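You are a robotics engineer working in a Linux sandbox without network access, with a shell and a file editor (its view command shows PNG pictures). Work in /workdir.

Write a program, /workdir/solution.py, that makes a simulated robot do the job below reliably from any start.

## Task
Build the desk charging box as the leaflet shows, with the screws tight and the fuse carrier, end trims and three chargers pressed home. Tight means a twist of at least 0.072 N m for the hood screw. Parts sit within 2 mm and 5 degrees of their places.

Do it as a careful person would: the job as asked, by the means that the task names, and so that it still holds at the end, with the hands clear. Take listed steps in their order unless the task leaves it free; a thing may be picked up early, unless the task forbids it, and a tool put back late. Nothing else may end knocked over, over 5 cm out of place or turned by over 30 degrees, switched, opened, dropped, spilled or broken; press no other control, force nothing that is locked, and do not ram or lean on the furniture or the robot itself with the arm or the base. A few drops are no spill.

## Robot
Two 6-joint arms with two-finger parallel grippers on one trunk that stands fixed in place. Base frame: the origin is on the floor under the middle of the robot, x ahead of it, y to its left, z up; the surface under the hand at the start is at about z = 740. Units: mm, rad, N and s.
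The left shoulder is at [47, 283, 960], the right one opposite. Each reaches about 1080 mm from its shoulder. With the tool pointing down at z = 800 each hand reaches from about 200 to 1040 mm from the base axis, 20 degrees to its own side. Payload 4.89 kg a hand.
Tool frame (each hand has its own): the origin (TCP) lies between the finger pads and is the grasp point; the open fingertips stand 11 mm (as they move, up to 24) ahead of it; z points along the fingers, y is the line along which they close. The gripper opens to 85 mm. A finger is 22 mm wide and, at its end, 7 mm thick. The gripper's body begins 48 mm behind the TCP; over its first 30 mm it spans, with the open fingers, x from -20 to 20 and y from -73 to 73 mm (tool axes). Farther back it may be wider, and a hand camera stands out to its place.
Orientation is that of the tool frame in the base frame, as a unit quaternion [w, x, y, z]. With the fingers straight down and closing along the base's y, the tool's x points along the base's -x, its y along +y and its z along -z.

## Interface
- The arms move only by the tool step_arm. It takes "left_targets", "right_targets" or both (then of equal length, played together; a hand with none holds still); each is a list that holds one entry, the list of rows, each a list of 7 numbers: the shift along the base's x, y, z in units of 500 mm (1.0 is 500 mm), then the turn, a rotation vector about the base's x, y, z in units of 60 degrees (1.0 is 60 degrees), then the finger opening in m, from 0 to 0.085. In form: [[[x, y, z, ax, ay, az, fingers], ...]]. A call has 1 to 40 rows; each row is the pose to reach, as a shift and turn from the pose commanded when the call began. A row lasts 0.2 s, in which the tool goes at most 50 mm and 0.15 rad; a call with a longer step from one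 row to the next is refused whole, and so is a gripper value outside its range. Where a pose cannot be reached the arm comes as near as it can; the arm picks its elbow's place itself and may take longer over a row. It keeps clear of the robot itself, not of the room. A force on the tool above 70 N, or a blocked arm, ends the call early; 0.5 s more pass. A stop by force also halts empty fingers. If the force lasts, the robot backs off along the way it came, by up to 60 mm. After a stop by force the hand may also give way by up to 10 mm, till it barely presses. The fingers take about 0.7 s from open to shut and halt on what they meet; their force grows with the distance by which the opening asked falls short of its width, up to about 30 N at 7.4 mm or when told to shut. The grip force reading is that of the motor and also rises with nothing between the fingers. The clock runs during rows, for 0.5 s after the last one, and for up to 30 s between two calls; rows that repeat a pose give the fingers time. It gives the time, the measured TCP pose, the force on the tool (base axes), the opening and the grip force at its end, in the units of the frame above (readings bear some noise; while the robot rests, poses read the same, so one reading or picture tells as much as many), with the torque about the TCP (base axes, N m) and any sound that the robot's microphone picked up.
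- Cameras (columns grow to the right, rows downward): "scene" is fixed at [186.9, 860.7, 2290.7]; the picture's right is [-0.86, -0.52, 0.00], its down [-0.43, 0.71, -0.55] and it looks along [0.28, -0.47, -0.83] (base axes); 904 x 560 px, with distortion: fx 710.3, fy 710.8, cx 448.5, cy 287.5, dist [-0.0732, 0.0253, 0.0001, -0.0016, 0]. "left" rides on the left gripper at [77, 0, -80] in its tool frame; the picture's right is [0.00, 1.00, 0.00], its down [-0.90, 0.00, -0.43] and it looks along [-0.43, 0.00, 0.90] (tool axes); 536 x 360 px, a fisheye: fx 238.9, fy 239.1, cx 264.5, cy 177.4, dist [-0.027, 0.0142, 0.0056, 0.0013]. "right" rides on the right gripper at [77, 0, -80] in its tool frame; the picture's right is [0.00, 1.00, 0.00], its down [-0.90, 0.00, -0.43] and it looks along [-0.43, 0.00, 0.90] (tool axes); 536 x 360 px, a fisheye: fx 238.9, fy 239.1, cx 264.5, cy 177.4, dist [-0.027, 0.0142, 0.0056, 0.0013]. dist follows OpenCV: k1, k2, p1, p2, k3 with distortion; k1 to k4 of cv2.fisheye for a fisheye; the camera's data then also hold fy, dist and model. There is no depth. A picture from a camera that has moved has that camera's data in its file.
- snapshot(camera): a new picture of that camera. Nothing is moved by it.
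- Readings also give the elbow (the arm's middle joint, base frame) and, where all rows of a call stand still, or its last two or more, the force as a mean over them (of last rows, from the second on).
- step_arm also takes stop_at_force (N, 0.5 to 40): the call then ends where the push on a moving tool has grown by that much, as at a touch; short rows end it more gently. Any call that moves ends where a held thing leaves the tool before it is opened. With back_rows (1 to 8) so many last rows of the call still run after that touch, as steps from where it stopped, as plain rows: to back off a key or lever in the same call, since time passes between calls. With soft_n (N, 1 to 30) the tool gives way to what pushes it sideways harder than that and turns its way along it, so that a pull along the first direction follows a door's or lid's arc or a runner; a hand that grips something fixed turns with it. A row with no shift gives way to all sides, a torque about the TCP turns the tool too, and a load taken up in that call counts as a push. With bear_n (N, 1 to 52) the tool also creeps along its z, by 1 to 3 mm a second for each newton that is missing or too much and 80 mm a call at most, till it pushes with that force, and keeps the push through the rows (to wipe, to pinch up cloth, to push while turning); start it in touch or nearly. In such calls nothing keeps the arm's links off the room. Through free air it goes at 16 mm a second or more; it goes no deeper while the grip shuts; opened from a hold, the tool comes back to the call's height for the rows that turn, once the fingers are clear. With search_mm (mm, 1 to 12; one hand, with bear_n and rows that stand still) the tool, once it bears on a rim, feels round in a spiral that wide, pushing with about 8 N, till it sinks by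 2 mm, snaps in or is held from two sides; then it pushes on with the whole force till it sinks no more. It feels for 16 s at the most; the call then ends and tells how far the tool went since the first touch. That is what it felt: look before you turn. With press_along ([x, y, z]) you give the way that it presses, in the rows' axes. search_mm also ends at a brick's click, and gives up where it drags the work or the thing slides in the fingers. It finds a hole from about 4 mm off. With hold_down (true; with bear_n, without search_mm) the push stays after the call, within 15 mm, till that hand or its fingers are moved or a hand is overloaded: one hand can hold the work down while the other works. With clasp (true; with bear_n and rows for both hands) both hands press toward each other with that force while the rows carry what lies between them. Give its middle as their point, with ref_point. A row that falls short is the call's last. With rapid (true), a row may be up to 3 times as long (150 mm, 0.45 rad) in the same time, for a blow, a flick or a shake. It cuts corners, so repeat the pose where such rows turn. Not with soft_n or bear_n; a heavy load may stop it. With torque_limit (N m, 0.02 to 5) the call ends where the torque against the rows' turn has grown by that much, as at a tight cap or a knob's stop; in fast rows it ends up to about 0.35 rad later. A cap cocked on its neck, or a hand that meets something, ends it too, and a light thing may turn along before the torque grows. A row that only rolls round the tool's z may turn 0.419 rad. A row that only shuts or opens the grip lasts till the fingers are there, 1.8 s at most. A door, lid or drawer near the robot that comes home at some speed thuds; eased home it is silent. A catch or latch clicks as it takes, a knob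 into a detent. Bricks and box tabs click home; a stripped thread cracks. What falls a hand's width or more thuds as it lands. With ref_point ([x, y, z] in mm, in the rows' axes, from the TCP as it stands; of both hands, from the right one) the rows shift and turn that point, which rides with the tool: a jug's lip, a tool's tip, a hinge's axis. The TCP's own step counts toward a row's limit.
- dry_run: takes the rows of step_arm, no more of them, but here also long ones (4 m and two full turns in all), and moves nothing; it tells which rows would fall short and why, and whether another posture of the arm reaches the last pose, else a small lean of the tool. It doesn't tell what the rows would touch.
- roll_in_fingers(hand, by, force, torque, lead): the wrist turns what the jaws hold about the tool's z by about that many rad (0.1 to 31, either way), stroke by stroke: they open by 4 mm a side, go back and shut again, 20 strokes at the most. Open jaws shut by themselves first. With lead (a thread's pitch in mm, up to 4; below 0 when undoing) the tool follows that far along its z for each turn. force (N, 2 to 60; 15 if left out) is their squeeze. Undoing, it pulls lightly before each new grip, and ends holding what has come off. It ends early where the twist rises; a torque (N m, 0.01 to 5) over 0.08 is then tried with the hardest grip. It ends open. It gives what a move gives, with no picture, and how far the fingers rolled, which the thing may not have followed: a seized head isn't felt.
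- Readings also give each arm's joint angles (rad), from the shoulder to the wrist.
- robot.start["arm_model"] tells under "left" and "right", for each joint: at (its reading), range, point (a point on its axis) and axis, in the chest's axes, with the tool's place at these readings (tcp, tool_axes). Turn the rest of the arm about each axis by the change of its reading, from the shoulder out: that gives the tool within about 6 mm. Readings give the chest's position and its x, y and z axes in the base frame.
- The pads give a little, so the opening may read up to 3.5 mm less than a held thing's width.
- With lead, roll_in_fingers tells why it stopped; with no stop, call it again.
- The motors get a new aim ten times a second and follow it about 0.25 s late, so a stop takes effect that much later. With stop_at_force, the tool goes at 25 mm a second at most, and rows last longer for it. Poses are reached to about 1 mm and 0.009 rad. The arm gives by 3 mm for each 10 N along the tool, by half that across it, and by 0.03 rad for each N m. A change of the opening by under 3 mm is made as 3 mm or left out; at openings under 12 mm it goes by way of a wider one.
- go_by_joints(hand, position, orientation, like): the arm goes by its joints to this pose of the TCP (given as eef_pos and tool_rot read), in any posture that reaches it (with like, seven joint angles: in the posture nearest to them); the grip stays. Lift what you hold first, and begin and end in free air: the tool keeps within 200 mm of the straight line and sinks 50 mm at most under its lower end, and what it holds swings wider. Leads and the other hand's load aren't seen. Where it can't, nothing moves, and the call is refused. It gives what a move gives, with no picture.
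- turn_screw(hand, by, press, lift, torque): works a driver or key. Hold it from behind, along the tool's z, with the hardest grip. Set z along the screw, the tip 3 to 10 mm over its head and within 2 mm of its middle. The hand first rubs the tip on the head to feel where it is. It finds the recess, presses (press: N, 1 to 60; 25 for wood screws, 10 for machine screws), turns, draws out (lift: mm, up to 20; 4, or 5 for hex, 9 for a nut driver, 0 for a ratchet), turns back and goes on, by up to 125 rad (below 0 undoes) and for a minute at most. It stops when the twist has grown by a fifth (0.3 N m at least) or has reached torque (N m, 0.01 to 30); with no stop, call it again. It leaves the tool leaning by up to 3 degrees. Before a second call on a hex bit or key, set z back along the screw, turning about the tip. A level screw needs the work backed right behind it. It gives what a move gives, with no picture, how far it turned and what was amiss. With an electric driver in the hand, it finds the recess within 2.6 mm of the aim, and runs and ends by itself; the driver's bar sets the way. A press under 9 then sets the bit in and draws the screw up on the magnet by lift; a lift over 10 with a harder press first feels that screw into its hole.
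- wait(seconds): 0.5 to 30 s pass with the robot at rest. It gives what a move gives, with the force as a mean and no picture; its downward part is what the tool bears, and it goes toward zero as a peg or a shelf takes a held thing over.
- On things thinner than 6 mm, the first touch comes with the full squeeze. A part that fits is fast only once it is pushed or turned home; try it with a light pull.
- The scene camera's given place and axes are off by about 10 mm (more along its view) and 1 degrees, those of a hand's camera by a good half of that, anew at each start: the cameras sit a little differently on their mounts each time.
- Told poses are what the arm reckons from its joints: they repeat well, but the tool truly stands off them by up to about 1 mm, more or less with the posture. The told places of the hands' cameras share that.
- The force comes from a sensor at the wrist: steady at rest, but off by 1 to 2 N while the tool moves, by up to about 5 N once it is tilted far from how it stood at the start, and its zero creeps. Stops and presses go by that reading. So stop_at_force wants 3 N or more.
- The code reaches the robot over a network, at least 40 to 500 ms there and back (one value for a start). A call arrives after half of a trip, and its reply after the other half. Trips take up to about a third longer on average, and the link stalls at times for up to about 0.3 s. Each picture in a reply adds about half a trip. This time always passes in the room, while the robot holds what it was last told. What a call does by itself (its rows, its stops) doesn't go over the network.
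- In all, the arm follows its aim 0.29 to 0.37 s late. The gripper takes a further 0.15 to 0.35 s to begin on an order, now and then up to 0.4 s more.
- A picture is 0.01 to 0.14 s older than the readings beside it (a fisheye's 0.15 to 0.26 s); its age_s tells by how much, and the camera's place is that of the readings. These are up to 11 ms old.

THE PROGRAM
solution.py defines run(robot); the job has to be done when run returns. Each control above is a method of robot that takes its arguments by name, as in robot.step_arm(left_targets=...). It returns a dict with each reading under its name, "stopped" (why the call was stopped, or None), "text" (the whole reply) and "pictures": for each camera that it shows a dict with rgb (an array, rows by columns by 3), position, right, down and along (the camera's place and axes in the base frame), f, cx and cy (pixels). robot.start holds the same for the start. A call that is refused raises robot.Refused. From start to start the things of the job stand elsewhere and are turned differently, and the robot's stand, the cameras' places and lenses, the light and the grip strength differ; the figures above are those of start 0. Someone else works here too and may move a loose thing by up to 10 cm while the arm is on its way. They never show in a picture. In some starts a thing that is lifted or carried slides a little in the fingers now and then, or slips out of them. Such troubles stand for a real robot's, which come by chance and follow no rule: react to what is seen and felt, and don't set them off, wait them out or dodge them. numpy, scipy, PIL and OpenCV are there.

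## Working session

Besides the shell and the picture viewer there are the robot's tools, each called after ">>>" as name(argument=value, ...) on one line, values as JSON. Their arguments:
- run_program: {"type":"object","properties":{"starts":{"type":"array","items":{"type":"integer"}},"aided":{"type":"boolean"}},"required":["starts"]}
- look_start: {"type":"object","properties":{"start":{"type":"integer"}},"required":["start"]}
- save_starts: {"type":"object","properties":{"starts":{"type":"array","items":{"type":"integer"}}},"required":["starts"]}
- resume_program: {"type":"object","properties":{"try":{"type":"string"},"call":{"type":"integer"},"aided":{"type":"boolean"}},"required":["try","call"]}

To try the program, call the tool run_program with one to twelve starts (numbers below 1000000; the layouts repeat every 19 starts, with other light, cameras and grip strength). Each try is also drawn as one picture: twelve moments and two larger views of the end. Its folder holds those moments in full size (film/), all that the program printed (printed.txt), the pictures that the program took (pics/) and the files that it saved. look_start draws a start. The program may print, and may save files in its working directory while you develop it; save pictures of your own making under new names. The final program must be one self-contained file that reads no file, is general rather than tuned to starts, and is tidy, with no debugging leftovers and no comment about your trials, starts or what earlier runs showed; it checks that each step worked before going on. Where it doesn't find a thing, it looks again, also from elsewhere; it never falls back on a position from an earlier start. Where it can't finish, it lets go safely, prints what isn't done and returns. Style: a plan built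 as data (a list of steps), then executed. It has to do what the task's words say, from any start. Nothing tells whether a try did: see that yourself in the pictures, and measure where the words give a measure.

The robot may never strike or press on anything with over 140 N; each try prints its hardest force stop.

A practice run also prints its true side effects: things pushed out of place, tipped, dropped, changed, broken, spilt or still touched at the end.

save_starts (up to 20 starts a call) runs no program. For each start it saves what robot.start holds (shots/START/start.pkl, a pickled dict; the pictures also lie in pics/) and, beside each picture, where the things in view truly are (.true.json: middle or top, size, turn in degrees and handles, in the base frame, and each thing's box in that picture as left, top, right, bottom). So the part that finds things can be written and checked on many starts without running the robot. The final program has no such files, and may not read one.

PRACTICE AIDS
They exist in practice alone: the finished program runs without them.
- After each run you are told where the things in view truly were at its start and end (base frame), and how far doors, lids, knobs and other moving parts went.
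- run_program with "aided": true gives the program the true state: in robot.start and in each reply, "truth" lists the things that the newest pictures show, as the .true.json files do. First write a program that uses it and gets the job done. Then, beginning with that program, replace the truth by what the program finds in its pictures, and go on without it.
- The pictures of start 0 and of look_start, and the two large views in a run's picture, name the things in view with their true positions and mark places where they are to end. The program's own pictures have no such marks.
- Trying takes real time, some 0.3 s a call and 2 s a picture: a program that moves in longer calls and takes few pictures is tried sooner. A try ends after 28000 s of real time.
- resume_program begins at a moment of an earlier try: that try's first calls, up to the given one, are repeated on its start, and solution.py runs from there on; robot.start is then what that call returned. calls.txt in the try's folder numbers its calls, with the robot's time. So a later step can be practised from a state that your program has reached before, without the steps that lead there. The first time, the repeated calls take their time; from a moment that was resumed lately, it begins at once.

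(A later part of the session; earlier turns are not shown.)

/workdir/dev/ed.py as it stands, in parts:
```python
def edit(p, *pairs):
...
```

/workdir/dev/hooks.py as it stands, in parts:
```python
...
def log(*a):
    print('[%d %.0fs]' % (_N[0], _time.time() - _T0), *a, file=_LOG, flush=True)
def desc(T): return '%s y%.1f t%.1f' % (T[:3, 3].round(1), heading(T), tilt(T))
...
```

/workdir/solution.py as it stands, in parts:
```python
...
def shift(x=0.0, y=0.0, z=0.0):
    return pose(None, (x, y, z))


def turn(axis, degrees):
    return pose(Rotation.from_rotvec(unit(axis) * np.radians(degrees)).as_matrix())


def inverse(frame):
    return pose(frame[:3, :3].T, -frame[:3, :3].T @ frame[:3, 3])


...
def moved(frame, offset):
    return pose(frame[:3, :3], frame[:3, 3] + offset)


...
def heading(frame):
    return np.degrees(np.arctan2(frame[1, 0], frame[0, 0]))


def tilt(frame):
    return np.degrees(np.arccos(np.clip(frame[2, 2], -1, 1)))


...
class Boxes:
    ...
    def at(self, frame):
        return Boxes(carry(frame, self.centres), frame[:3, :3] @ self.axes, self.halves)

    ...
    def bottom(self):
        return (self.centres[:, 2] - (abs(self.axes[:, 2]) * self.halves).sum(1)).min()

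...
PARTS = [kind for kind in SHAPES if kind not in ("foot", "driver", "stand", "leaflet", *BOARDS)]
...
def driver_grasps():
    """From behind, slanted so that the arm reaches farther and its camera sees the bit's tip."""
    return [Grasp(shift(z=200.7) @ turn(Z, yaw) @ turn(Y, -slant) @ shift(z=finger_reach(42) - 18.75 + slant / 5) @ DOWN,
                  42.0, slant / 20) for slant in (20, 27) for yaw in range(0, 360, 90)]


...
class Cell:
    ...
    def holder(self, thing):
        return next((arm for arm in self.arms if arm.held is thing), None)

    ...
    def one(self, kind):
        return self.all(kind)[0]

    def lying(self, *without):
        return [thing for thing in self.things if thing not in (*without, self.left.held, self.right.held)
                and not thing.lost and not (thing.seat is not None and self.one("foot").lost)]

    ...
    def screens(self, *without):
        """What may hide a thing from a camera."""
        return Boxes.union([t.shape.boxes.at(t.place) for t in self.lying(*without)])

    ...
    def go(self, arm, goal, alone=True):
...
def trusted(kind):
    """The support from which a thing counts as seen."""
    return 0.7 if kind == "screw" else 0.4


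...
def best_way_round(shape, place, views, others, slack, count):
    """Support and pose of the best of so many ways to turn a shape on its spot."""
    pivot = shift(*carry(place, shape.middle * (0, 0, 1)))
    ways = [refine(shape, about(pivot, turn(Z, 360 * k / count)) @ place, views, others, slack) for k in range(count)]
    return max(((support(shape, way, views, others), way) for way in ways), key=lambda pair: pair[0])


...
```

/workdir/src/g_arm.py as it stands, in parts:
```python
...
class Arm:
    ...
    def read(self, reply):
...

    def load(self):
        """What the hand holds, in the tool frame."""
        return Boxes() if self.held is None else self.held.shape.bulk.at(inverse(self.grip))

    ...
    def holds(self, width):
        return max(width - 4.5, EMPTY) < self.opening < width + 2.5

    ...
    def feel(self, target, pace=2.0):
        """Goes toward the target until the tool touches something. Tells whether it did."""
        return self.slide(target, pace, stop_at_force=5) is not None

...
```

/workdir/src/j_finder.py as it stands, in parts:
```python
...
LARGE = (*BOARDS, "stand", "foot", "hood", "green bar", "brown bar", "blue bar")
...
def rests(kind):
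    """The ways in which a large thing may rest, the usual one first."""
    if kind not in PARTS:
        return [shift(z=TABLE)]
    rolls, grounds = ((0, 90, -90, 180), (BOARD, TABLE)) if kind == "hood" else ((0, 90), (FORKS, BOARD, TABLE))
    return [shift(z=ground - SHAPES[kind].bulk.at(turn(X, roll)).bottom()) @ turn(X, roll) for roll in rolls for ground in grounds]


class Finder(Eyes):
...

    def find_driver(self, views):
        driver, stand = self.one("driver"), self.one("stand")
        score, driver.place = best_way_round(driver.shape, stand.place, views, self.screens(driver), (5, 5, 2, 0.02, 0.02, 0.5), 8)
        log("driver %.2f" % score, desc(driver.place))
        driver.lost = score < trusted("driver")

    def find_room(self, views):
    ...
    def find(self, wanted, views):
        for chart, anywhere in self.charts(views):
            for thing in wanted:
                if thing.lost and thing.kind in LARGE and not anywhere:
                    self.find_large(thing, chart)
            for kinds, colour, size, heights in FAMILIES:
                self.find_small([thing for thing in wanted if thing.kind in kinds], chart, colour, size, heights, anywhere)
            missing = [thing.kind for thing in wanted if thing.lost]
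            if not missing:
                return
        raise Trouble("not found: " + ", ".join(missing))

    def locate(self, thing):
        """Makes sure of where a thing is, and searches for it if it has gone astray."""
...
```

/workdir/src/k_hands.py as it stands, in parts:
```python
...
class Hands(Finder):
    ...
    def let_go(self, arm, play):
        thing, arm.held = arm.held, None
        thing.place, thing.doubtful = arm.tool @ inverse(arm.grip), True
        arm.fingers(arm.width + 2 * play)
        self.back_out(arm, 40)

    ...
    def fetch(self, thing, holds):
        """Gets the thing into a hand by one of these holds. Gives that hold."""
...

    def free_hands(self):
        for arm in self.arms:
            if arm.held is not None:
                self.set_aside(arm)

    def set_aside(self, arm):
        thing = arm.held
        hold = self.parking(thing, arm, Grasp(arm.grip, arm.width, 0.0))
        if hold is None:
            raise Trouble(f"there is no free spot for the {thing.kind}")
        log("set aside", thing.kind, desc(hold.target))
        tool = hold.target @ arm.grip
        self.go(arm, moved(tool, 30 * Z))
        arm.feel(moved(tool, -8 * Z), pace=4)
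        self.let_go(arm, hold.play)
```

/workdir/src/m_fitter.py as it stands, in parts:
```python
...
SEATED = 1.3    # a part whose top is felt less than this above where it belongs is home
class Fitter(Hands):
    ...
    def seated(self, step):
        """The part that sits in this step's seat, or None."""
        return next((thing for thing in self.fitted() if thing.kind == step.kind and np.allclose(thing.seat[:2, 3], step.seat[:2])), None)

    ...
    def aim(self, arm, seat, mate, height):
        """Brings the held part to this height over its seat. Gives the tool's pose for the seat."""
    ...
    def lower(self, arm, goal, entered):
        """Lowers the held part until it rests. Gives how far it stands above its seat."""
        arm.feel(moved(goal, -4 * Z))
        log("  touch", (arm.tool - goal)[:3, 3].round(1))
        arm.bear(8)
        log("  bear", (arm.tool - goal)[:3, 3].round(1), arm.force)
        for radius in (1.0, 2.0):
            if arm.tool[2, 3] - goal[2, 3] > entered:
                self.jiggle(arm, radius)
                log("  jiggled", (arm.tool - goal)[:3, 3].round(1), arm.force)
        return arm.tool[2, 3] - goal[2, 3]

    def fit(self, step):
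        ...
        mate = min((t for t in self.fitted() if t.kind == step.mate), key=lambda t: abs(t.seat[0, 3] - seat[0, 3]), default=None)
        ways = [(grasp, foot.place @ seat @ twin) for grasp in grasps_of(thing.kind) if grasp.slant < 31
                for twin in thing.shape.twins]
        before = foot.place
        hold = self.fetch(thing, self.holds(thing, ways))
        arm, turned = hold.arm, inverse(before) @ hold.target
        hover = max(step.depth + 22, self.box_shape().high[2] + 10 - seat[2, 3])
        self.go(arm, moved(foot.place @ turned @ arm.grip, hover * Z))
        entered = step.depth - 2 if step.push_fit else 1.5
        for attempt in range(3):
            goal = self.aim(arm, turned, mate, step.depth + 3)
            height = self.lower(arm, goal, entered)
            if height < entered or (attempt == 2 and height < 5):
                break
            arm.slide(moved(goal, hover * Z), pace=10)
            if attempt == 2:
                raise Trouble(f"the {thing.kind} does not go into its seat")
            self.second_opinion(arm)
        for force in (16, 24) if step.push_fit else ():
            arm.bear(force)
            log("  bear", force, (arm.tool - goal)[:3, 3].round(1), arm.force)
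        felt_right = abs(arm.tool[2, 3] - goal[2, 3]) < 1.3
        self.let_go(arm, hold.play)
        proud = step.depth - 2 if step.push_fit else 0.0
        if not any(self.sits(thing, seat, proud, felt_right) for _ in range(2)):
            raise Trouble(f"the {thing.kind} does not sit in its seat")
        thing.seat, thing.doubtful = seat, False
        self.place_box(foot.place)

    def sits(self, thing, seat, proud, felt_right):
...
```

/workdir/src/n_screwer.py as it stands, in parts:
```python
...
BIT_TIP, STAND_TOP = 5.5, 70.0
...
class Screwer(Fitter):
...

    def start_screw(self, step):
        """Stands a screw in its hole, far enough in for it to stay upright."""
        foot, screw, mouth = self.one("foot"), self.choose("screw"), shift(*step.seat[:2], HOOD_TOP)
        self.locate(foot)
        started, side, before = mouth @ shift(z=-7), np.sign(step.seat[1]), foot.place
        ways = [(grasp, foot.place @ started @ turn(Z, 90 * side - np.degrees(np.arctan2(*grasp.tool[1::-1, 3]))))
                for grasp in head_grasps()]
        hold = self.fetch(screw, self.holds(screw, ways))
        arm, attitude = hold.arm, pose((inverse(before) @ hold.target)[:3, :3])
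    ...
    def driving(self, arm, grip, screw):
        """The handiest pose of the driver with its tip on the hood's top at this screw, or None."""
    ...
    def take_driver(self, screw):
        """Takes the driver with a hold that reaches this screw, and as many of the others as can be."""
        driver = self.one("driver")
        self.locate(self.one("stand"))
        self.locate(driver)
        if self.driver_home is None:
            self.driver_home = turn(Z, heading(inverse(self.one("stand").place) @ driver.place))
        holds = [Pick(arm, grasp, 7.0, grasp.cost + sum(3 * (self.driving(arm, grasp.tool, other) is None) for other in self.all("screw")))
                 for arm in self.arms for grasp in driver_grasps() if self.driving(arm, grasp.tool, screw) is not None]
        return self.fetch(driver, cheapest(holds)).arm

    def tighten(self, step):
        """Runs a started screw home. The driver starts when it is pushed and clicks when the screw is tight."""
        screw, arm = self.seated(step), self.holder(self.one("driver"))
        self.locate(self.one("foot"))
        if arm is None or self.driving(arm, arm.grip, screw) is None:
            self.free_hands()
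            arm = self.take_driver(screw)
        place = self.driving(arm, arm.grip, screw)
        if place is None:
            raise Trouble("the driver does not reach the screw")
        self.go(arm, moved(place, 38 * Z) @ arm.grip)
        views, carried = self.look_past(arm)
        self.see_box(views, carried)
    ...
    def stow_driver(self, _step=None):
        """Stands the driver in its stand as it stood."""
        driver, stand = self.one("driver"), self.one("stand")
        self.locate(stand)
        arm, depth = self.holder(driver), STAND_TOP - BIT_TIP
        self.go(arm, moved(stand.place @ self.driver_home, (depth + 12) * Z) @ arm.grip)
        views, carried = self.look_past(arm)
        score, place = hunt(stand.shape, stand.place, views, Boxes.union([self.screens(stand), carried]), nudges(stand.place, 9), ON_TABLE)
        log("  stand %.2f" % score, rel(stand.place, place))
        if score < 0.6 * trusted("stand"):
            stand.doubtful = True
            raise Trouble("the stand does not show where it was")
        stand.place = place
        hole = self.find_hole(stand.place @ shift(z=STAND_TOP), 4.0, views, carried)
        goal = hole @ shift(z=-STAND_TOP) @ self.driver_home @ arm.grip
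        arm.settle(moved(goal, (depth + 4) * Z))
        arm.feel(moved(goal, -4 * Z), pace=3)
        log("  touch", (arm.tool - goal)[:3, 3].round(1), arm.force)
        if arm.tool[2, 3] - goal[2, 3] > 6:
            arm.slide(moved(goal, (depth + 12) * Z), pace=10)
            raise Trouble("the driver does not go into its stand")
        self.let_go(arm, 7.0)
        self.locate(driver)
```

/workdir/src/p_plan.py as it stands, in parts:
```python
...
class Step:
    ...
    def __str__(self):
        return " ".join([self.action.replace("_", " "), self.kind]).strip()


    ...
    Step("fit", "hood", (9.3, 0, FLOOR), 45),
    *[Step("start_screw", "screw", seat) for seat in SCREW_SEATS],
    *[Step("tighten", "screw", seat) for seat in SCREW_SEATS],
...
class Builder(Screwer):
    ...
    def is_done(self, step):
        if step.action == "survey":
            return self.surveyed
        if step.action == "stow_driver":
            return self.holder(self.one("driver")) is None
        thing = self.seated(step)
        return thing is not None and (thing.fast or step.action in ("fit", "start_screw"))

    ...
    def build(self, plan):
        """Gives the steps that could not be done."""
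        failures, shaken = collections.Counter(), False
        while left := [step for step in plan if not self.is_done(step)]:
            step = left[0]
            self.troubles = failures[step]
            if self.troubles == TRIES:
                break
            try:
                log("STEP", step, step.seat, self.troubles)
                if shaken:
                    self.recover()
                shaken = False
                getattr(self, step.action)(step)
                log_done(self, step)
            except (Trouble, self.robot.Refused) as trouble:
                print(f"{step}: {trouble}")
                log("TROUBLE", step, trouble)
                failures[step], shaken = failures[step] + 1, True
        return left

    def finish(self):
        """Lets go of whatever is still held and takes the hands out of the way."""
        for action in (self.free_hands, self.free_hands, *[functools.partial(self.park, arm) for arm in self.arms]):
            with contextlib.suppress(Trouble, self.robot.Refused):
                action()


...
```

```bash
cd /workdir && cat > /tmp/e.py <<'EOF'
exec(open('/workdir/dev/ed.py').read())
edit('src/g_arm.py',
 ('''    def load(self):''', '''    def above(self, tool):
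        return self.tool[2, 3] - tool[2, 3]

    def load(self):'''))
import re
for f in ('m_fitter','n_screwer'):
    p='/workdir/src/%s.py'%f; s=open(p).read()
    s=re.sub(r'\(arm\.tool\[2, 3\] - (\w+)\[2, 3\]\) \* Z', r'arm.above(\1) * Z', s)
    s=re.sub(r'arm\.tool\[2, 3\] - (\w+)\[2, 3\]', r'arm.above(\1)', s)
    s=re.sub(r'goal\[2, 3\] - arm\.tool\[2, 3\]', r'-arm.above(goal)', s)
    open(p,'w').write(s)
edit('src/m_fitter.py',
 ('''        entered = step.depth - 2 if step.push_fit else 1.5
        for attempt in range(3):
            goal = self.aim(arm, turned, mate, step.depth + 3)
            height = self.lower(arm, goal, entered)
            if height < entered or (attempt == 2 and height < 5):
''', '''        proud = step.depth - 2 if step.push_fit else 0.0
        for attempt in range(3):
            goal = self.aim(arm, turned, mate, step.depth + 3)
            height = self.lower(arm, goal, max(1.5, proud - 3.5))
            if height < max(proud, 5 if attempt == 2 else 1.5):
'''),
 ('''        felt_right = abs(arm.above(goal)) < 1.3
        self.let_go(arm, hold.play)
        proud = step.depth - 2 if step.push_fit else 0.0
''', '''        felt_right = abs(arm.above(goal)) < SEATED
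        self.let_go(arm, hold.play)
'''),
 ('''        """Lowers the held part until it rests. Gives how far it stands above its seat."""''',
  '''        """Lowers the held part until it rests, and jiggles it if it has not surely entered. Gives its height over the seat."""'''))
edit('src/n_screwer.py',
 ('''        if arm is None or self.driving(arm, arm.grip, screw) is None:''', '''        if arm is None or self.troubles > 1 or self.driving(arm, arm.grip, screw) is None:'''),
 (('''    def free_hands(self):''', '''        self.go(arm, moved(stand.place @ self.driver_home'''), '''    def driver_hand(self):
        """The hand that holds the driver from behind, or None."""
        arm = self.holder(self.one("driver"))
        return arm if arm and tilt(arm.grip) > 135 else None

    def driver_stowed(self):
        driver = self.one("driver")
        return (driver in self.lying() and tilt(driver.place) < 10
                and np.linalg.norm(driver.place[:3, 3] - self.one("stand").place[:3, 3]) < 10)

    def free_hands(self):
        if self.driver_hand():
            self.stow_driver()
        super().free_hands()

    def stow_driver(self, _step=None):
        """Stands the driver in its stand as it stood."""
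        driver, stand = self.one("driver"), self.one("stand")
        self.locate(stand)
        ways = [(grasp, stand.place @ self.driver_home) for grasp in driver_grasps()]
        arm, depth = self.driver_hand() or self.fetch(driver, self.holds(driver, ways)).arm, STAND_TOP - BIT_TIP
'''),
 ('''        screw, arm = self.seated(step), self.holder(self.one("driver"))''', '''        screw, arm = self.seated(step), self.driver_hand()'''),
 ('''        if self.driver_home is None:
            self.driver_home = turn(Z, heading(inverse(self.one("stand").place) @ driver.place))
''', '''        if self.driver_home is None:
            self.driver_home = turn(Z, heading(inverse(self.one("stand").place) @ driver.place))
'''))
edit('src/j_finder.py',
 ('''    if kind not in PARTS:
        return [shift(z=TABLE)]
''', '''    if kind == "driver":
        return [shift(z=ground + 21) @ turn(Y, 90) @ turn(Z, roll) @ shift(z=-170)
                for ground in (TABLE, BOARD) for roll in range(0, 360, 90)]
    if kind not in PARTS:
        return [shift(z=TABLE)]
'''),
 ('''        score, driver.place = best_way_round(driver.shape, stand.place, views, self.screens(driver), (5, 5, 2, 0.02, 0.02, 0.5), 8)
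        log("driver %.2f" % score, desc(driver.place))
        driver.lost = score < trusted("driver")
''', '''        score, place = best_way_round(driver.shape, stand.place, views, self.screens(driver), (5, 5, 2, 0.02, 0.02, 0.5), 8)
        log("driver %.2f" % score, desc(place))
        if score > trusted("driver"):
            driver.place, driver.lost, driver.doubtful = place, False, True
'''),
 ('''    def find_driver(self, views):
''', '''    def find_driver(self, views):
        """Looks for the driver in its stand."""
'''),
 ('''                if thing.lost and thing.kind in LARGE and not anywhere:
''', '''                if thing.lost and thing.kind == "driver":
                    self.find_driver(chart.views)
                if thing.lost and thing.kind in (*LARGE, "driver") and not anywhere:
'''))
edit('src/k_hands.py',
 ('''        tool = hold.target @ arm.grip
        self.go(arm, moved(tool, 30 * Z))
        arm.feel(moved(tool, -8 * Z), pace=4)
        self.let_go(arm, hold.play)
''', '''        tool = hold.target @ arm.grip
        self.go(arm, moved(tool, 30 * Z))
        arm.feel(moved(tool, -8 * Z), pace=4)
        self.let_go(arm, hold.play)

    def put_down(self, arm):
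        """Lowers a held thing onto whatever is under it and lets go."""
        if arm.held is not None:
            arm.feel(moved(arm.tool, (TABLE - arm.load().at(arm.tool).bottom() - 8) * Z), pace=4)
            self.let_go(arm, 5.0)
'''))
edit('src/p_plan.py',
 ('''            return self.holder(self.one("driver")) is None''', '''            return self.driver_stowed()'''),
 ('''            except (Trouble, self.robot.Refused) as trouble:''', '''            except (Trouble, ValueError, self.robot.Refused) as trouble:
                log(_tb.format_exc()) if isinstance(trouble, ValueError) else None'''),
 ('''        for action in (self.free_hands, self.free_hands, *[functools.partial(self.park, arm) for arm in self.arms]):
            with contextlib.suppress(Trouble, self.robot.Refused):
''', '''        last = [functools.partial(action, arm) for action in (self.put_down, self.park) for arm in self.arms]
        for action in (self.free_hands, self.free_hands, *last):
            with contextlib.suppress(Trouble, ValueError, self.robot.Refused):
'''),
 ('''        return " ".join([self.action.replace("_", " "), self.kind]).strip()''', '''        return f"{self.action.replace('_', ' ')} {self.kind}".strip()'''),
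 ('Step("start_screw", "screw", seat)', 'Step("start", "screw", seat)'), ('("fit", "start_screw")', '("fit", "start")'))
edit('src/n_screwer.py', ('def start_screw(self', 'def start(self'))
EOF
python3 /tmp/e.py && grep -n "above(" src/n_screwer.py | cut -c1-170 && grep -n "\.start\b" src/*.py | cut -c1-140 && dev/build.sh dev/hooks.py dev/full.py && python3 -m pyflakes solution.py 2>&1 | head
```

```text
59:                if -arm.above(goal) < SCREW_STARTED:
62:            if -arm.above(goal) > SCREW_STARTED:
130:        tight = arm.torque[2] - idle > TIGHT and arm.above(goal) < 2.5
131:        screw.seat = shift(*step.seat[:2], np.clip(step.seat[2] + arm.above(goal), step.seat[2], screw.seat[2, 3]))
185:        if arm.above(goal) > 6:
src/g_arm.py:15:        model = robot.start["arm_model"][name]
src/g_arm.py:16:        self.base = np.array(robot.start["chest position"]) + model["point"][0]
src/g_arm.py:22:        self.read(robot.start)
src/j_finder.py:55:            arm.mount = find_mount(pictures or [self.robot.start["pictures"][arm.name]])
2824 solution.py
python3.13: No module named pyflakes
```

>>> run_program(starts=[10,11,12,13,14,15,16,17,18,1,4,8], aided=true)

```text
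start 10: the program ran to its end; ended at 1005 s after 452 calls; force stops 0; side effects: none; picture: runs/033_start10/film.png
truly, at the start (base frame, mm): charging box foot middle [668.0, 98.0, 762.0], turned 125.0 degrees; green busbar middle [847.0, 85.0, 767.0], turned -90.0 degrees; brown busbar middle [883.0, 85.0, 771.0], turned -90.0 degrees; blue busbar middle [919.0, 85.0, 771.0], turned -90.0 degrees; fuse block middle [877.0, 358.0, 765.0], turned 79.0 degrees; switch module middle [835.0, 504.0, 774.0], turned -13.0 degrees; socket module middle [949.0, 529.0, 772.0], turned 121.0 degrees; socket module middle [937.0, 448.0, 772.0], turned -85.0 degrees; socket module middle [949.0, 355.0, 772.0], turned 122.0 degrees; usb module middle [744.0, 393.0, 772.0], turned 44.0 degrees; window hood middle [983.0, 85.0, 775.0], turned -90.0 degrees; fuse carrier middle [730.0, 340.0, 758.0], turned -79.0 degrees; hood screw middle [828.0, -209.0, 756.0], turned -155.0 degrees; hood screw middle [767.0, -233.0, 756.0], turned -169.0 degrees; end trim middle [797.0, -200.0, 758.0], turned 0.0 degrees; end trim middle [811.0, -315.0, 758.0], turned -49.0 degrees
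truly, at the end (base frame, mm): charging box foot middle [668.0, 98.0, 762.0], turned 125.0 degrees; blue busbar middle [639.0, 118.0, 757.0], turned -55.0 degrees; fuse block middle [736.0, 0.0, 761.0], turned -55.0 degrees; switch module middle [708.0, 40.0, 770.0], turned -55.0 degrees; socket module middle [649.0, 126.0, 768.0], turned 125.0 degrees; socket module middle [619.0, 168.0, 768.0], turned 125.0 degrees; socket module middle [679.0, 83.0, 768.0], turned 125.0 degrees; usb module middle [590.0, 211.0, 768.0], turned -56.0 degrees; window hood middle [983.0, 85.0, 775.0], turned -90.0 degrees; fuse carrier middle [736.0, 0.0, 776.0], turned -55.0 degrees; hood screw middle [828.0, -209.0, 756.0], turned -155.0 degrees; hood screw middle [767.0, -233.0, 756.0], turned -169.0 degrees; end trim middle [797.0, -200.0, 758.0], turned 0.0 degrees; end trim middle [811.0, -315.0, 758.0], turned -49.0 degrees; cube charger middle [877.0, -192.0, 778.0], turned -90.0 degrees; cube charger middle [877.0, -260.0, 778.0], turned -90.0 degrees
fit hood: the fingers do not get at the hood
fit hood: the fingers do not get at the hood
fit hood: the fingers do not get at the hood
fit hood: the fingers do not get at the hood
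fit hood: the fingers do not get at the hood
fit hood: the fingers do not get at the hood
fit hood: the fingers do not get at the hood
LEFT 19

start 11: the program ran to its end; ended at 1713 s after 764 calls; force stops 0; side effects: none; picture: runs/033_start11/film.png
truly, at the start (base frame, mm): charging box foot middle [541.0, -56.0, 762.0], turned 118.0 degrees; green busbar middle [697.0, -65.0, 767.0], turned -90.0 degrees; brown busbar middle [733.0, -65.0, 771.0], turned -90.0 degrees; blue busbar middle [769.0, -65.0, 771.0], turned -90.0 degrees; fuse block middle [670.0, 296.0, 765.0], turned -23.0 degrees; switch module middle [706.0, 407.0, 768.0], turned -101.0 degrees; socket module middle [819.0, 395.0, 766.0], turned -41.0 degrees; socket module middle [878.0, 292.0, 762.0], turned 178.0 degrees; socket module middle [567.0, 318.0, 772.0], turned -43.0 degrees; usb module middle [677.0, 224.0, 772.0], turned 35.0 degrees; window hood middle [824.0, 42.0, 775.0], turned -88.0 degrees; fuse carrier middle [615.0, 205.0, 758.0], turned -74.0 degrees; hood screw middle [585.0, -410.0, 760.0], turned -80.0 degrees; hood screw middle [589.0, -496.0, 755.0], turned -99.0 degrees; end trim middle [632.0, -353.0, 758.0], turned 10.0 degrees; end trim middle [649.0, -447.0, 758.0], turned 10.0 degrees
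truly, at the end (base frame, mm): charging box foot middle [540.0, -58.0, 762.0], turned 119.0 degrees; switch module middle [573.0, -119.0, 770.0], turned 118.0 degrees; socket module middle [523.0, -28.0, 768.0], turned 118.0 degrees; socket module middle [498.0, 18.0, 768.0], turned 118.0 degrees; socket module middle [548.0, -73.0, 768.0], turned 118.0 degrees; usb module middle [473.0, 64.0, 768.0], turned -62.0 degrees; window hood middle [535.0, -49.0, 771.0], turned 118.0 degrees; fuse carrier middle [597.0, -161.0, 776.0], turned -61.0 degrees; hood screw middle [629.0, -191.0, 783.0], turned -165.0 degrees; hood screw middle [468.0, 106.0, 783.0], turned -59.0 degrees; hood screw middle [603.0, -205.0, 783.0], turned -159.0 degrees; hood screw middle [441.0, 91.0, 783.0], turned -89.0 degrees; end trim middle [632.0, -353.0, 758.0], turned 10.0 degrees; end trim middle [649.0, -447.0, 758.0], turned 10.0 degrees; cube charger middle [710.0, -332.0, 778.0], turned -80.0 degrees; cube charger middle [722.0, -399.0, 778.0], turned -80.0 degrees
tighten screw: the screw did not come tight
tighten screw: the screw does not stand in its hole
start screw: the fingers do not get at the screw
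start screw: the fingers do not get at the screw
start screw: the fingers do not get at the screw
start screw: the fingers do not get at the screw
start screw: the fingers do not get at the screw
start screw: the fingers do not get at the screw
start screw: the fingers do not get at the screw
LEFT 12

start 12: the program ran to its end; ended at 1504 s after 651 calls; force stops 0; side effects: none; picture: runs/033_start12/film.png
truly, at the start (base frame, mm): charging box foot middle [556.0, -13.0, 762.0], turned 76.0 degrees; green busbar middle [697.0, -15.0, 767.0], turned -90.0 degrees; brown busbar middle [733.0, -15.0, 771.0], turned -90.0 degrees; blue busbar middle [769.0, -15.0, 771.0], turned -90.0 degrees; fuse block middle [575.0, 418.0, 765.0], turned 2.0 degrees; switch module middle [678.0, 399.0, 774.0], turned 83.0 degrees; socket module middle [796.0, 403.0, 772.0], turned -59.0 degrees; socket module middle [721.0, 276.0, 772.0], turned -15.0 degrees; socket module middle [782.0, 249.0, 772.0], turned -95.0 degrees; usb module middle [643.0, 243.0, 772.0], turned 17.0 degrees; window hood middle [833.0, -15.0, 775.0], turned -90.0 degrees; fuse carrier middle [558.0, 244.0, 758.0], turned -116.0 degrees; hood screw middle [772.0, -240.0, 743.0], turned 153.0 degrees; hood screw middle [619.0, -277.0, 756.0], turned 72.0 degrees; hood screw middle [590.0, -348.0, 760.0], turned -90.0 degrees; end trim middle [658.0, -276.0, 758.0], turned 157.0 degrees
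truly, at the end (base frame, mm): charging box foot middle [556.0, -12.0, 762.0], turned 76.0 degrees; switch module middle [539.0, -80.0, 770.0], turned -104.0 degrees; socket module middle [565.0, 21.0, 768.0], turned 76.0 degrees; socket module middle [552.0, -30.0, 768.0], turned 76.0 degrees; socket module middle [577.0, 71.0, 768.0], turned 76.0 degrees; usb module middle [590.0, 122.0, 768.0], turned 76.0 degrees; window hood middle [558.0, -3.0, 771.0], turned 76.0 degrees; fuse carrier middle [527.0, -127.0, 776.0], turned 76.0 degrees; hood screw middle [614.0, 157.0, 788.0], turned 76.0 degrees; hood screw middle [502.0, -164.0, 788.0], turned 108.0 degrees; hood screw middle [531.0, -171.0, 788.0], turned -39.0 degrees; hood screw middle [449.0, -302.0, 743.0], turned -75.0 degrees; end trim middle [658.0, -276.0, 758.0], turned 157.0 degrees; end trim middle [647.0, -395.0, 758.0], turned 0.0 degrees; cube charger middle [727.0, -292.0, 778.0], turned -90.0 degrees; cube charger middle [727.0, -360.0, 778.0], turned -90.0 degrees
fit green bar: the green bar left the fingers
fit green bar: the green bar does not show where it was
start screw: no clear way for the left arm
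start screw: no clear way for the left arm
start screw: no clear way for the left arm
start screw: no clear way for the left arm
start screw: no clear way for the left arm
start screw: no clear way for the left arm
start screw: no clear way for the left arm
LEFT 15

start 13: the program ran to its end; ended at 1307 s after 612 calls; force stops 0; side effects: none; picture: runs/033_start13/film.png
truly, at the start (base frame, mm): charging box foot middle [590.0, -44.0, 762.0], turned 99.0 degrees; green busbar middle [797.0, -65.0, 767.0], turned -90.0 degrees; brown busbar middle [833.0, -65.0, 771.0], turned -90.0 degrees; blue busbar middle [869.0, -65.0, 771.0], turned -90.0 degrees; fuse block middle [654.0, 304.0, 761.0], turned -173.0 degrees; switch module middle [866.0, 268.0, 774.0], turned -18.0 degrees; socket module middle [706.0, 390.0, 766.0], turned -128.0 degrees; socket module middle [792.0, 260.0, 772.0], turned 125.0 degrees; socket module middle [900.0, 185.0, 772.0], turned -61.0 degrees; usb module middle [746.0, 98.0, 760.0], turned 91.0 degrees; window hood middle [933.0, -65.0, 775.0], turned -90.0 degrees; fuse carrier middle [691.0, 156.0, 746.0], turned 38.0 degrees; hood screw middle [690.0, -330.0, 760.0], turned -90.0 degrees; hood screw middle [690.0, -364.0, 760.0], turned -90.0 degrees; hood screw middle [690.0, -398.0, 760.0], turned -90.0 degrees; end trim middle [744.0, -338.0, 758.0], turned -97.0 degrees
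truly, at the end (base frame, mm): charging box foot middle [590.0, -45.0, 762.0], turned 99.0 degrees; switch module middle [600.0, -114.0, 770.0], turned -81.0 degrees; socket module middle [578.0, 40.0, 768.0], turned 99.0 degrees; socket module middle [594.0, -63.0, 768.0], turned 99.0 degrees; socket module middle [586.0, -12.0, 768.0], turned 98.0 degrees; usb module middle [570.0, 91.0, 768.0], turned 98.0 degrees; window hood middle [589.0, -36.0, 771.0], turned 98.0 degrees; fuse carrier middle [609.0, -163.0, 776.0], turned -81.0 degrees; hood screw middle [629.0, -201.0, 788.0], turned -99.0 degrees; hood screw middle [579.0, 133.0, 788.0], turned -42.0 degrees; hood screw middle [599.0, -205.0, 788.0], turned -104.0 degrees; end trim middle [744.0, -338.0, 758.0], turned -97.0 degrees; end trim middle [747.0, -445.0, 758.0], turned 0.0 degrees; cube charger middle [827.0, -342.0, 778.0], turned -90.0 degrees; cube charger middle [827.0, -410.0, 778.0], turned -90.0 degrees; cube charger middle [827.0, -478.0, 778.0], turned -90.0 degrees
start screw: the fingers do not get at the screw
start screw: the fingers do not get at the screw
start screw: the fingers do not get at the screw
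start screw: the fingers do not get at the screw
start screw: the fingers do not get at the screw
start screw: the fingers do not get at the screw
start screw: the fingers do not get at the screw
LEFT 15

start 14: the program ran to its end; ended at 1924 s after 902 calls; force stops 0; side effects: none; picture: runs/033_start14/film.png
truly, at the start (base frame, mm): charging box foot middle [659.0, 15.0, 762.0], turned -89.0 degrees; green busbar middle [747.0, 35.0, 767.0], turned -90.0 degrees; brown busbar middle [783.0, 35.0, 771.0], turned -90.0 degrees; blue busbar middle [819.0, 35.0, 771.0], turned -90.0 degrees; fuse block middle [743.0, 437.0, 765.0], turned -108.0 degrees; switch module middle [805.0, 348.0, 774.0], turned -160.0 degrees; socket module middle [900.0, 455.0, 766.0], turned 153.0 degrees; socket module middle [881.0, 375.0, 772.0], turned 3.0 degrees; socket module middle [848.0, 250.0, 769.0], turned 75.0 degrees; usb module middle [713.0, 294.0, 772.0], turned -147.0 degrees; window hood middle [883.0, 35.0, 775.0], turned -90.0 degrees; fuse carrier middle [720.0, 351.0, 758.0], turned -38.0 degrees; hood screw middle [640.0, -230.0, 760.0], turned -90.0 degrees; hood screw middle [737.0, -263.0, 756.0], turned 97.0 degrees; hood screw middle [640.0, -298.0, 760.0], turned -90.0 degrees; hood screw middle [639.0, -386.0, 756.0], turned -6.0 degrees
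truly, at the end (base frame, mm): charging box foot middle [661.0, 14.0, 762.0], turned -89.0 degrees; switch module middle [659.0, 83.0, 770.0], turned 91.0 degrees; socket module middle [662.0, -19.0, 768.0], turned -89.0 degrees; socket module middle [661.0, 32.0, 768.0], turned -89.0 degrees; socket module middle [663.0, -72.0, 768.0], turned -89.0 degrees; usb module middle [664.0, -125.0, 768.0], turned 91.0 degrees; window hood middle [661.0, 4.0, 771.0], turned -89.0 degrees; fuse carrier middle [659.0, 132.0, 776.0], turned 91.0 degrees; end trim middle [657.0, 173.0, 793.0], turned -88.0 degrees; end trim middle [665.0, -165.0, 793.0], turned 91.0 degrees; cube charger middle [662.0, -19.0, 793.0], turned -89.0 degrees; cube charger middle [663.0, -71.0, 793.0], turned -89.0 degrees; cube charger middle [661.0, 32.0, 793.0], turned -89.0 degrees
BUILT

start 15: the program ran to its end; ended at 2081 s after 867 calls; force stops 0; side effects: none; picture: runs/033_start15/film.png
truly, at the start (base frame, mm): charging box foot middle [549.0, -78.0, 762.0], turned -45.0 degrees; green busbar middle [747.0, -115.0, 767.0], turned -90.0 degrees; brown busbar middle [783.0, -115.0, 771.0], turned -90.0 degrees; blue busbar middle [819.0, -115.0, 771.0], turned -90.0 degrees; fuse block middle [585.0, 275.0, 759.0], turned 9.0 degrees; switch module middle [734.0, 317.0, 774.0], turned 105.0 degrees; socket module middle [847.0, 281.0, 772.0], turned -94.0 degrees; socket module middle [842.0, 216.0, 772.0], turned -94.0 degrees; socket module middle [676.0, 257.0, 772.0], turned -6.0 degrees; usb module middle [746.0, 153.0, 772.0], turned 66.0 degrees; window hood middle [883.0, -115.0, 775.0], turned -90.0 degrees; fuse carrier middle [616.0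, 186.0, 758.0], turned 177.0 degrees; hood screw middle [640.0, -380.0, 760.0], turned -90.0 degrees; hood screw middle [640.0, -414.0, 760.0], turned -90.0 degrees; hood screw middle [640.0, -448.0, 760.0], turned -90.0 degrees; end trim middle [697.0, -400.0, 758.0], turned 0.0 degrees
truly, at the end (base frame, mm): charging box foot middle [552.0, -79.0, 762.0], turned -45.0 degrees; switch module middle [502.0, -30.0, 770.0], turned 135.0 degrees; socket module middle [577.0, -103.0, 768.0], turned -45.0 degrees; socket module middle [614.0, -139.0, 768.0], turned -45.0 degrees; socket module middle [540.0, -67.0, 768.0], turned -45.0 degrees; usb module middle [650.0, -176.0, 768.0], turned -44.0 degrees; window hood middle [559.0, -86.0, 771.0], turned -44.0 degrees; fuse carrier middle [468.0, 4.0, 776.0], turned -45.0 degrees; hood screw middle [668.0, -215.0, 783.0], turned 96.0 degrees; hood screw middle [689.0, -193.0, 783.0], turned 19.0 degrees; end trim middle [679.0, -204.0, 793.0], turned 136.0 degrees; end trim middle [438.0, 32.0, 793.0], turned 135.0 degrees; cube charger middle [614.0, -139.0, 793.0], turned -45.0 degrees; cube charger middle [577.0, -103.0, 793.0], turned -45.0 degrees; cube charger middle [540.0, -67.0, 793.0], turned -45.0 degrees
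BUILT

start 16: the program ran to its end; ended at 2062 s after 1002 calls; force stops 0; side effects: none; picture: runs/033_start16/film.png
truly, at the start (base frame, mm): charging box foot middle [627.0, 120.0, 762.0], turned -110.0 degrees; green busbar middle [791.0, 76.0, 767.0], turned -89.0 degrees; brown busbar middle [827.0, 76.0, 771.0], turned -89.0 degrees; blue busbar middle [863.0, 77.0, 771.0], turned -89.0 degrees; fuse block middle [691.0, 547.0, 760.0], turned -53.0 degrees; switch module middle [807.0, 592.0, 766.0], turned 100.0 degrees; socket module middle [895.0, 495.0, 772.0], turned -90.0 degrees; socket module middle [830.0, 452.0, 772.0], turned -179.0 degrees; socket module middle [895.0, 365.0, 772.0], turned -90.0 degrees; usb module middle [795.0, 380.0, 772.0], turned -90.0 degrees; window hood middle [927.0, 78.0, 775.0], turned -89.0 degrees; fuse carrier middle [677.0, 371.0, 758.0], turned -154.0 degrees; end trim middle [747.0, -200.0, 758.0], turned 0.0 degrees; end trim middle [747.0, -295.0, 758.0], turned 0.0 degrees; cube charger middle [827.0, -192.0, 778.0], turned -90.0 degrees; cube charger middle [827.0, -260.0, 778.0], turned -90.0 degrees
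truly, at the end (base frame, mm): charging box foot middle [627.0, 120.0, 762.0], turned -110.0 degrees; fuse block middle [668.0, 231.0, 761.0], turned 70.0 degrees; switch module middle [651.0, 185.0, 770.0], turned -110.0 degrees; socket module middle [598.0, 39.0, 768.0], turned -110.0 degrees; usb module middle [579.0, -10.0, 768.0], turned 70.0 degrees; window hood middle [624.0, 111.0, 771.0], turned -110.0 degrees; fuse carrier middle [668.0, 231.0, 776.0], turned -110.0 degrees; end trim middle [681.0, 269.0, 793.0], turned 70.0 degrees; end trim middle [566.0, -48.0, 793.0], turned 70.0 degrees; cube charger middle [634.0, 137.0, 793.0], turned -110.0 degrees; cube charger middle [598.0, 39.0, 793.0], turned -110.0 degrees; cube charger middle [616.0, 88.0, 793.0], turned -110.0 degrees
BUILT

start 17: the program ran to its end; ended at 2318 s after 968 calls; force stops 0; side effects: none; picture: runs/033_start17/film.png
truly, at the start (base frame, mm): charging box foot middle [678.0, 42.0, 762.0], turned -75.0 degrees; green busbar middle [797.0, 35.0, 767.0], turned -90.0 degrees; brown busbar middle [833.0, 35.0, 771.0], turned -90.0 degrees; blue busbar middle [869.0, 35.0, 771.0], turned -90.0 degrees; fuse block middle [900.0, 348.0, 765.0], turned 50.0 degrees; switch module middle [813.0, 400.0, 774.0], turned 46.0 degrees; socket module middle [848.0, 483.0, 766.0], turned 18.0 degrees; socket module middle [728.0, 513.0, 762.0], turned 95.0 degrees; socket module middle [939.0, 488.0, 766.0], turned 128.0 degrees; usb module middle [751.0, 297.0, 772.0], turned 93.0 degrees; window hood middle [935.0, 93.0, 775.0], turned 92.0 degrees; fuse carrier middle [690.0, 353.0, 758.0], turned -45.0 degrees; hood screw middle [784.0, -260.0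, 756.0], turned 148.0 degrees; hood screw middle [690.0, -264.0, 760.0], turned -90.0 degrees; hood screw middle [753.0, -298.0, 756.0], turned 165.0 degrees; hood screw middle [692.0, -400.0, 756.0], turned -54.0 degrees
truly, at the end (base frame, mm): charging box foot middle [680.0, 41.0, 762.0], turned -76.0 degrees; fuse block middle [652.0, 156.0, 761.0], turned -76.0 degrees; switch module middle [663.0, 108.0, 770.0], turned -76.0 degrees; socket module middle [676.0, 58.0, 768.0], turned -76.0 degrees; socket module middle [701.0, -42.0, 768.0], turned -76.0 degrees; socket module middle [689.0, 8.0, 768.0], turned -76.0 degrees; usb module middle [714.0, -93.0, 768.0], turned -76.0 degrees; window hood middle [683.0, 32.0, 771.0], turned -76.0 degrees; fuse carrier middle [652.0, 156.0, 776.0], turned 104.0 degrees; end trim middle [724.0, -132.0, 793.0], turned -76.0 degrees; end trim middle [642.0, 196.0, 793.0], turned 104.0 degrees; cube charger middle [689.0, 8.0, 793.0], turned -76.0 degrees; cube charger middle [701.0, -42.0, 793.0], turned -76.0 degrees; cube charger middle [676.0, 58.0, 793.0], turned -76.0 degrees
BUILT

start 18: the program ran to its end; ended at 2160 s after 927 calls; force stops 0; side effects: none; picture: runs/033_start18/film.png
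truly, at the start (base frame, mm): charging box foot middle [591.0, -36.0, 762.0], turned -95.0 degrees; green busbar middle [793.0, -5.0, 767.0], turned -90.0 degrees; brown busbar middle [829.0, -4.0, 771.0], turned -90.0 degrees; blue busbar middle [865.0, -4.0, 771.0], turned -90.0 degrees; fuse block middle [707.0, 443.0, 761.0], turned 114.0 degrees; switch module middle [792.0, 317.0, 774.0], turned -37.0 degrees; socket module middle [947.0, 360.0, 766.0], turned -121.0 degrees; socket module middle [666.0, 323.0, 766.0], turned 72.0 degrees; socket module middle [921.0, 271.0, 772.0], turned 1.0 degrees; usb module middle [702.0, 236.0, 772.0], turned -84.0 degrees; window hood middle [929.0, -4.0, 775.0], turned -90.0 degrees; fuse carrier middle [796.0, 225.0, 753.0], turned -88.0 degrees; hood screw middle [690.0, -348.0, 760.0], turned -90.0 degrees; end trim middle [731.0, -279.0, 758.0], turned -177.0 degrees; end trim middle [723.0, -407.0, 758.0], turned 95.0 degrees; cube charger middle [827.0, -292.0, 778.0], turned -90.0 degrees
truly, at the end (base frame, mm): charging box foot middle [591.0, -36.0, 762.0], turned -95.0 degrees; switch module middle [597.0, 34.0, 770.0], turned -95.0 degrees; socket module middle [585.0, -121.0, 768.0], turned -95.0 degrees; socket module middle [589.0, -69.0, 768.0], turned -95.0 degrees; socket module middle [594.0, -18.0, 768.0], turned -95.0 degrees; usb module middle [581.0, -174.0, 768.0], turned -95.0 degrees; window hood middle [591.0, -46.0, 771.0], turned -95.0 degrees; fuse carrier middle [602.0, 82.0, 776.0], turned -94.0 degrees; end trim middle [578.0, -214.0, 793.0], turned -95.0 degrees; end trim middle [605.0, 123.0, 793.0], turned 85.0 degrees; cube charger middle [585.0, -121.0, 793.0], turned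 -95.0 degrees; cube charger middle [589.0, -69.0, 793.0], turned -95.0 degrees; cube charger middle [594.0, -18.0, 793.0], turned -95.0 degrees
fit fuse carrier: the fuse carrier has slid too far in the fingers
BUILT

start 1: the program ran to its end; ended at 2030 s after 848 calls; force stops 0; side effects: none; picture: runs/033_start1/film.png
truly, at the start (base frame, mm): charging box foot middle [600.0, -14.0, 762.0], turned -92.0 degrees; green busbar middle [697.0, -15.0, 767.0], turned -90.0 degrees; brown busbar middle [733.0, -15.0, 771.0], turned -90.0 degrees; blue busbar middle [769.0, -15.0, 771.0], turned -90.0 degrees; fuse block middle [729.0, 235.0, 765.0], turned -178.0 degrees; switch module middle [707.0, 418.0, 774.0], turned 36.0 degrees; socket module middle [801.0, 438.0, 766.0], turned 144.0 degrees; socket module middle [811.0, 349.0, 772.0], turned 52.0 degrees; socket module middle [564.0, 315.0, 766.0], turned -86.0 degrees; usb module middle [644.0, 294.0, 772.0], turned -95.0 degrees; window hood middle [833.0, -15.0, 775.0], turned -90.0 degrees; fuse carrier middle [562.0, 217.0, 754.0], turned -102.0 degrees; hood screw middle [680.0, -294.0, 755.0], turned 54.0 degrees; hood screw middle [590.0, -314.0, 760.0], turned -90.0 degrees; hood screw middle [676.0, -339.0, 755.0], turned -144.0 degrees; hood screw middle [582.0, -486.0, 743.0], turned -38.0 degrees
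truly, at the end (base frame, mm): charging box foot middle [600.0, -15.0, 762.0], turned -93.0 degrees; fuse block middle [606.0, 103.0, 761.0], turned 87.0 degrees; switch module middle [604.0, 55.0, 770.0], turned -93.0 degrees; socket module middle [597.0, -101.0, 768.0], turned -93.0 degrees; socket module middle [602.0, 2.0, 768.0], turned -93.0 degrees; socket module middle [599.0, -49.0, 768.0], turned -92.0 degrees; usb module middle [595.0, -152.0, 768.0], turned 87.0 degrees; window hood middle [601.0, -25.0, 771.0], turned -93.0 degrees; fuse carrier middle [606.0, 103.0, 776.0], turned 87.0 degrees; hood screw middle [623.0, 144.0, 788.0], turned -91.0 degrees; hood screw middle [593.0, 146.0, 788.0], turned 87.0 degrees; hood screw middle [445.0, -302.0, 743.0], turned -129.0 degrees; hood screw middle [582.0, -486.0, 743.0], turned -38.0 degrees; end trim middle [647.0, -300.0, 758.0], turned 0.0 degrees; end trim middle [663.0, -389.0, 758.0], turned -94.0 degrees; cube charger middle [727.0, -292.0, 778.0], turned -90.0 degrees
fit switch: the switch turned in the fingers
fit socket: the other hand does not get at the socket
start screw: the screw does not go into its hole
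start screw: no clear way for the left arm
start screw: the left arm does not get to its goal
start screw: the left arm does not get to its goal
start screw: the left arm does not get to its goal
start screw: the left arm does not get to its goal
start screw: the left arm does not get to its goal
start screw: the left arm does not get to its goal
LEFT 16

start 4: the program ran to its end; ended at 1915 s after 915 calls; force stops 0; side effects: none; picture: runs/033_start4/film.png
truly, at the start (base frame, mm): charging box foot middle [597.0, -97.0, 762.0], turned -116.0 degrees; green busbar middle [787.0, -72.0, 767.0], turned -92.0 degrees; brown busbar middle [823.0, -73.0, 771.0], turned -92.0 degrees; blue busbar middle [859.0, -75.0, 771.0], turned -92.0 degrees; fuse block middle [665.0, 319.0, 765.0], turned -31.0 degrees; switch module middle [799.0, 303.0, 774.0], turned -54.0 degrees; socket module middle [920.0, 349.0, 772.0], turned 28.0 degrees; socket module middle [893.0, 281.0, 772.0], turned -90.0 degrees; socket module middle [892.0, 171.0, 766.0], turned -179.0 degrees; usb module middle [763.0, 213.0, 772.0], turned 140.0 degrees; window hood middle [923.0, -77.0, 775.0], turned -92.0 degrees; fuse carrier middle [655.0, 139.0, 746.0], turned 10.0 degrees; hood screw middle [653.0, -388.0, 743.0], turned 105.0 degrees; hood screw middle [689.0, -464.0, 755.0], turned -101.0 degrees; end trim middle [747.0, -350.0, 758.0], turned 0.0 degrees; end trim middle [747.0, -445.0, 758.0], turned 0.0 degrees
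truly, at the end (base frame, mm): charging box foot middle [598.0, -97.0, 762.0], turned -116.0 degrees; fuse block middle [651.0, 8.0, 761.0], turned 64.0 degrees; switch module middle [629.0, -35.0, 770.0], turned -116.0 degrees; socket module middle [607.0, -81.0, 768.0], turned -116.0 degrees; socket module middle [584.0, -128.0, 768.0], turned -116.0 degrees; socket module middle [561.0, -174.0, 768.0], turned -116.0 degrees; usb module middle [538.0, -222.0, 768.0], turned 64.0 degrees; window hood middle [594.0, -106.0, 771.0], turned -116.0 degrees; fuse carrier middle [651.0, 8.0, 776.0], turned -116.0 degrees; hood screw middle [534.0, -264.0, 783.0], turned 17.0 degrees; hood screw middle [507.0, -251.0, 783.0], turned 119.0 degrees; end trim middle [519.0, -257.0, 793.0], turned 64.0 degrees; end trim middle [669.0, 46.0, 793.0], turned 63.0 degrees; cube charger middle [561.0, -174.0, 793.0], turned -116.0 degrees; cube charger middle [584.0, -128.0, 793.0], turned -116.0 degrees; cube charger middle [607.0, -81.0, 793.0], turned -116.0 degrees
tighten screw: the screw did not come tight
BUILT

start 8: the program ran to its end; ended at 2174 s after 1118 calls; force stops 0; side effects: none; picture: runs/033_start8/film.png
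truly, at the start (base frame, mm): charging box foot middle [520.0, 78.0, 762.0], turned -62.0 degrees; green busbar middle [697.0, 85.0, 767.0], turned -90.0 degrees; brown busbar middle [733.0, 85.0, 771.0], turned -90.0 degrees; blue busbar middle [769.0, 85.0, 771.0], turned -90.0 degrees; fuse block middle [626.0, 488.0, 765.0], turned -15.0 degrees; switch module middle [728.0, 494.0, 774.0], turned 130.0 degrees; socket module middle [795.0, 495.0, 772.0], turned -90.0 degrees; socket module middle [845.0, 431.0, 766.0], turned -70.0 degrees; socket module middle [760.0, 299.0, 767.0], turned -90.0 degrees; usb module middle [576.0, 396.0, 772.0], turned -26.0 degrees; window hood middle [833.0, 85.0, 775.0], turned -90.0 degrees; fuse carrier middle [611.0, 307.0, 746.0], turned -120.0 degrees; hood screw middle [751.0, -137.0, 743.0], turned 87.0 degrees; hood screw middle [557.0, -201.0, 748.0], turned -126.0 degrees; hood screw middle [590.0, -248.0, 760.0], turned -90.0 degrees; hood screw middle [595.0, -341.0, 756.0], turned 160.0 degrees
truly, at the end (base frame, mm): charging box foot middle [520.0, 75.0, 762.0], turned -62.0 degrees; switch module middle [488.0, 137.0, 770.0], turned 118.0 degrees; socket module middle [512.0, 91.0, 768.0], turned -62.0 degrees; socket module middle [536.0, 46.0, 768.0], turned -62.0 degrees; socket module middle [560.0, 0.0, 768.0], turned -62.0 degrees; usb module middle [584.0, -47.0, 768.0], turned -62.0 degrees; window hood middle [525.0, 67.0, 771.0], turned -62.0 degrees; fuse carrier middle [465.0, 180.0, 776.0], turned 117.0 degrees; end trim middle [446.0, 217.0, 793.0], turned 117.0 degrees; end trim middle [604.0, -82.0, 793.0], turned -63.0 degrees; cube charger middle [512.0, 91.0, 793.0], turned -62.0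 degrees; cube charger middle [560.0, 0.0, 793.0], turned -62.0 degrees; cube charger middle [536.0, 46.0, 793.0], turned -62.0 degrees; charger board middle [665.0, -260.0, 757.0], turned -90.0 degrees
fit green bar: the green bar left the fingers
start screw: the screw left the fingers
start screw: the other hand does not find the screw's head
start screw: the left arm does not get to its goal
start screw: the left arm does not get to its goal
start screw: the other hand does not find the screw's head
start screw: the other hand does not find the screw's head
start screw: the fingers do not get at the screw
BUILT
```

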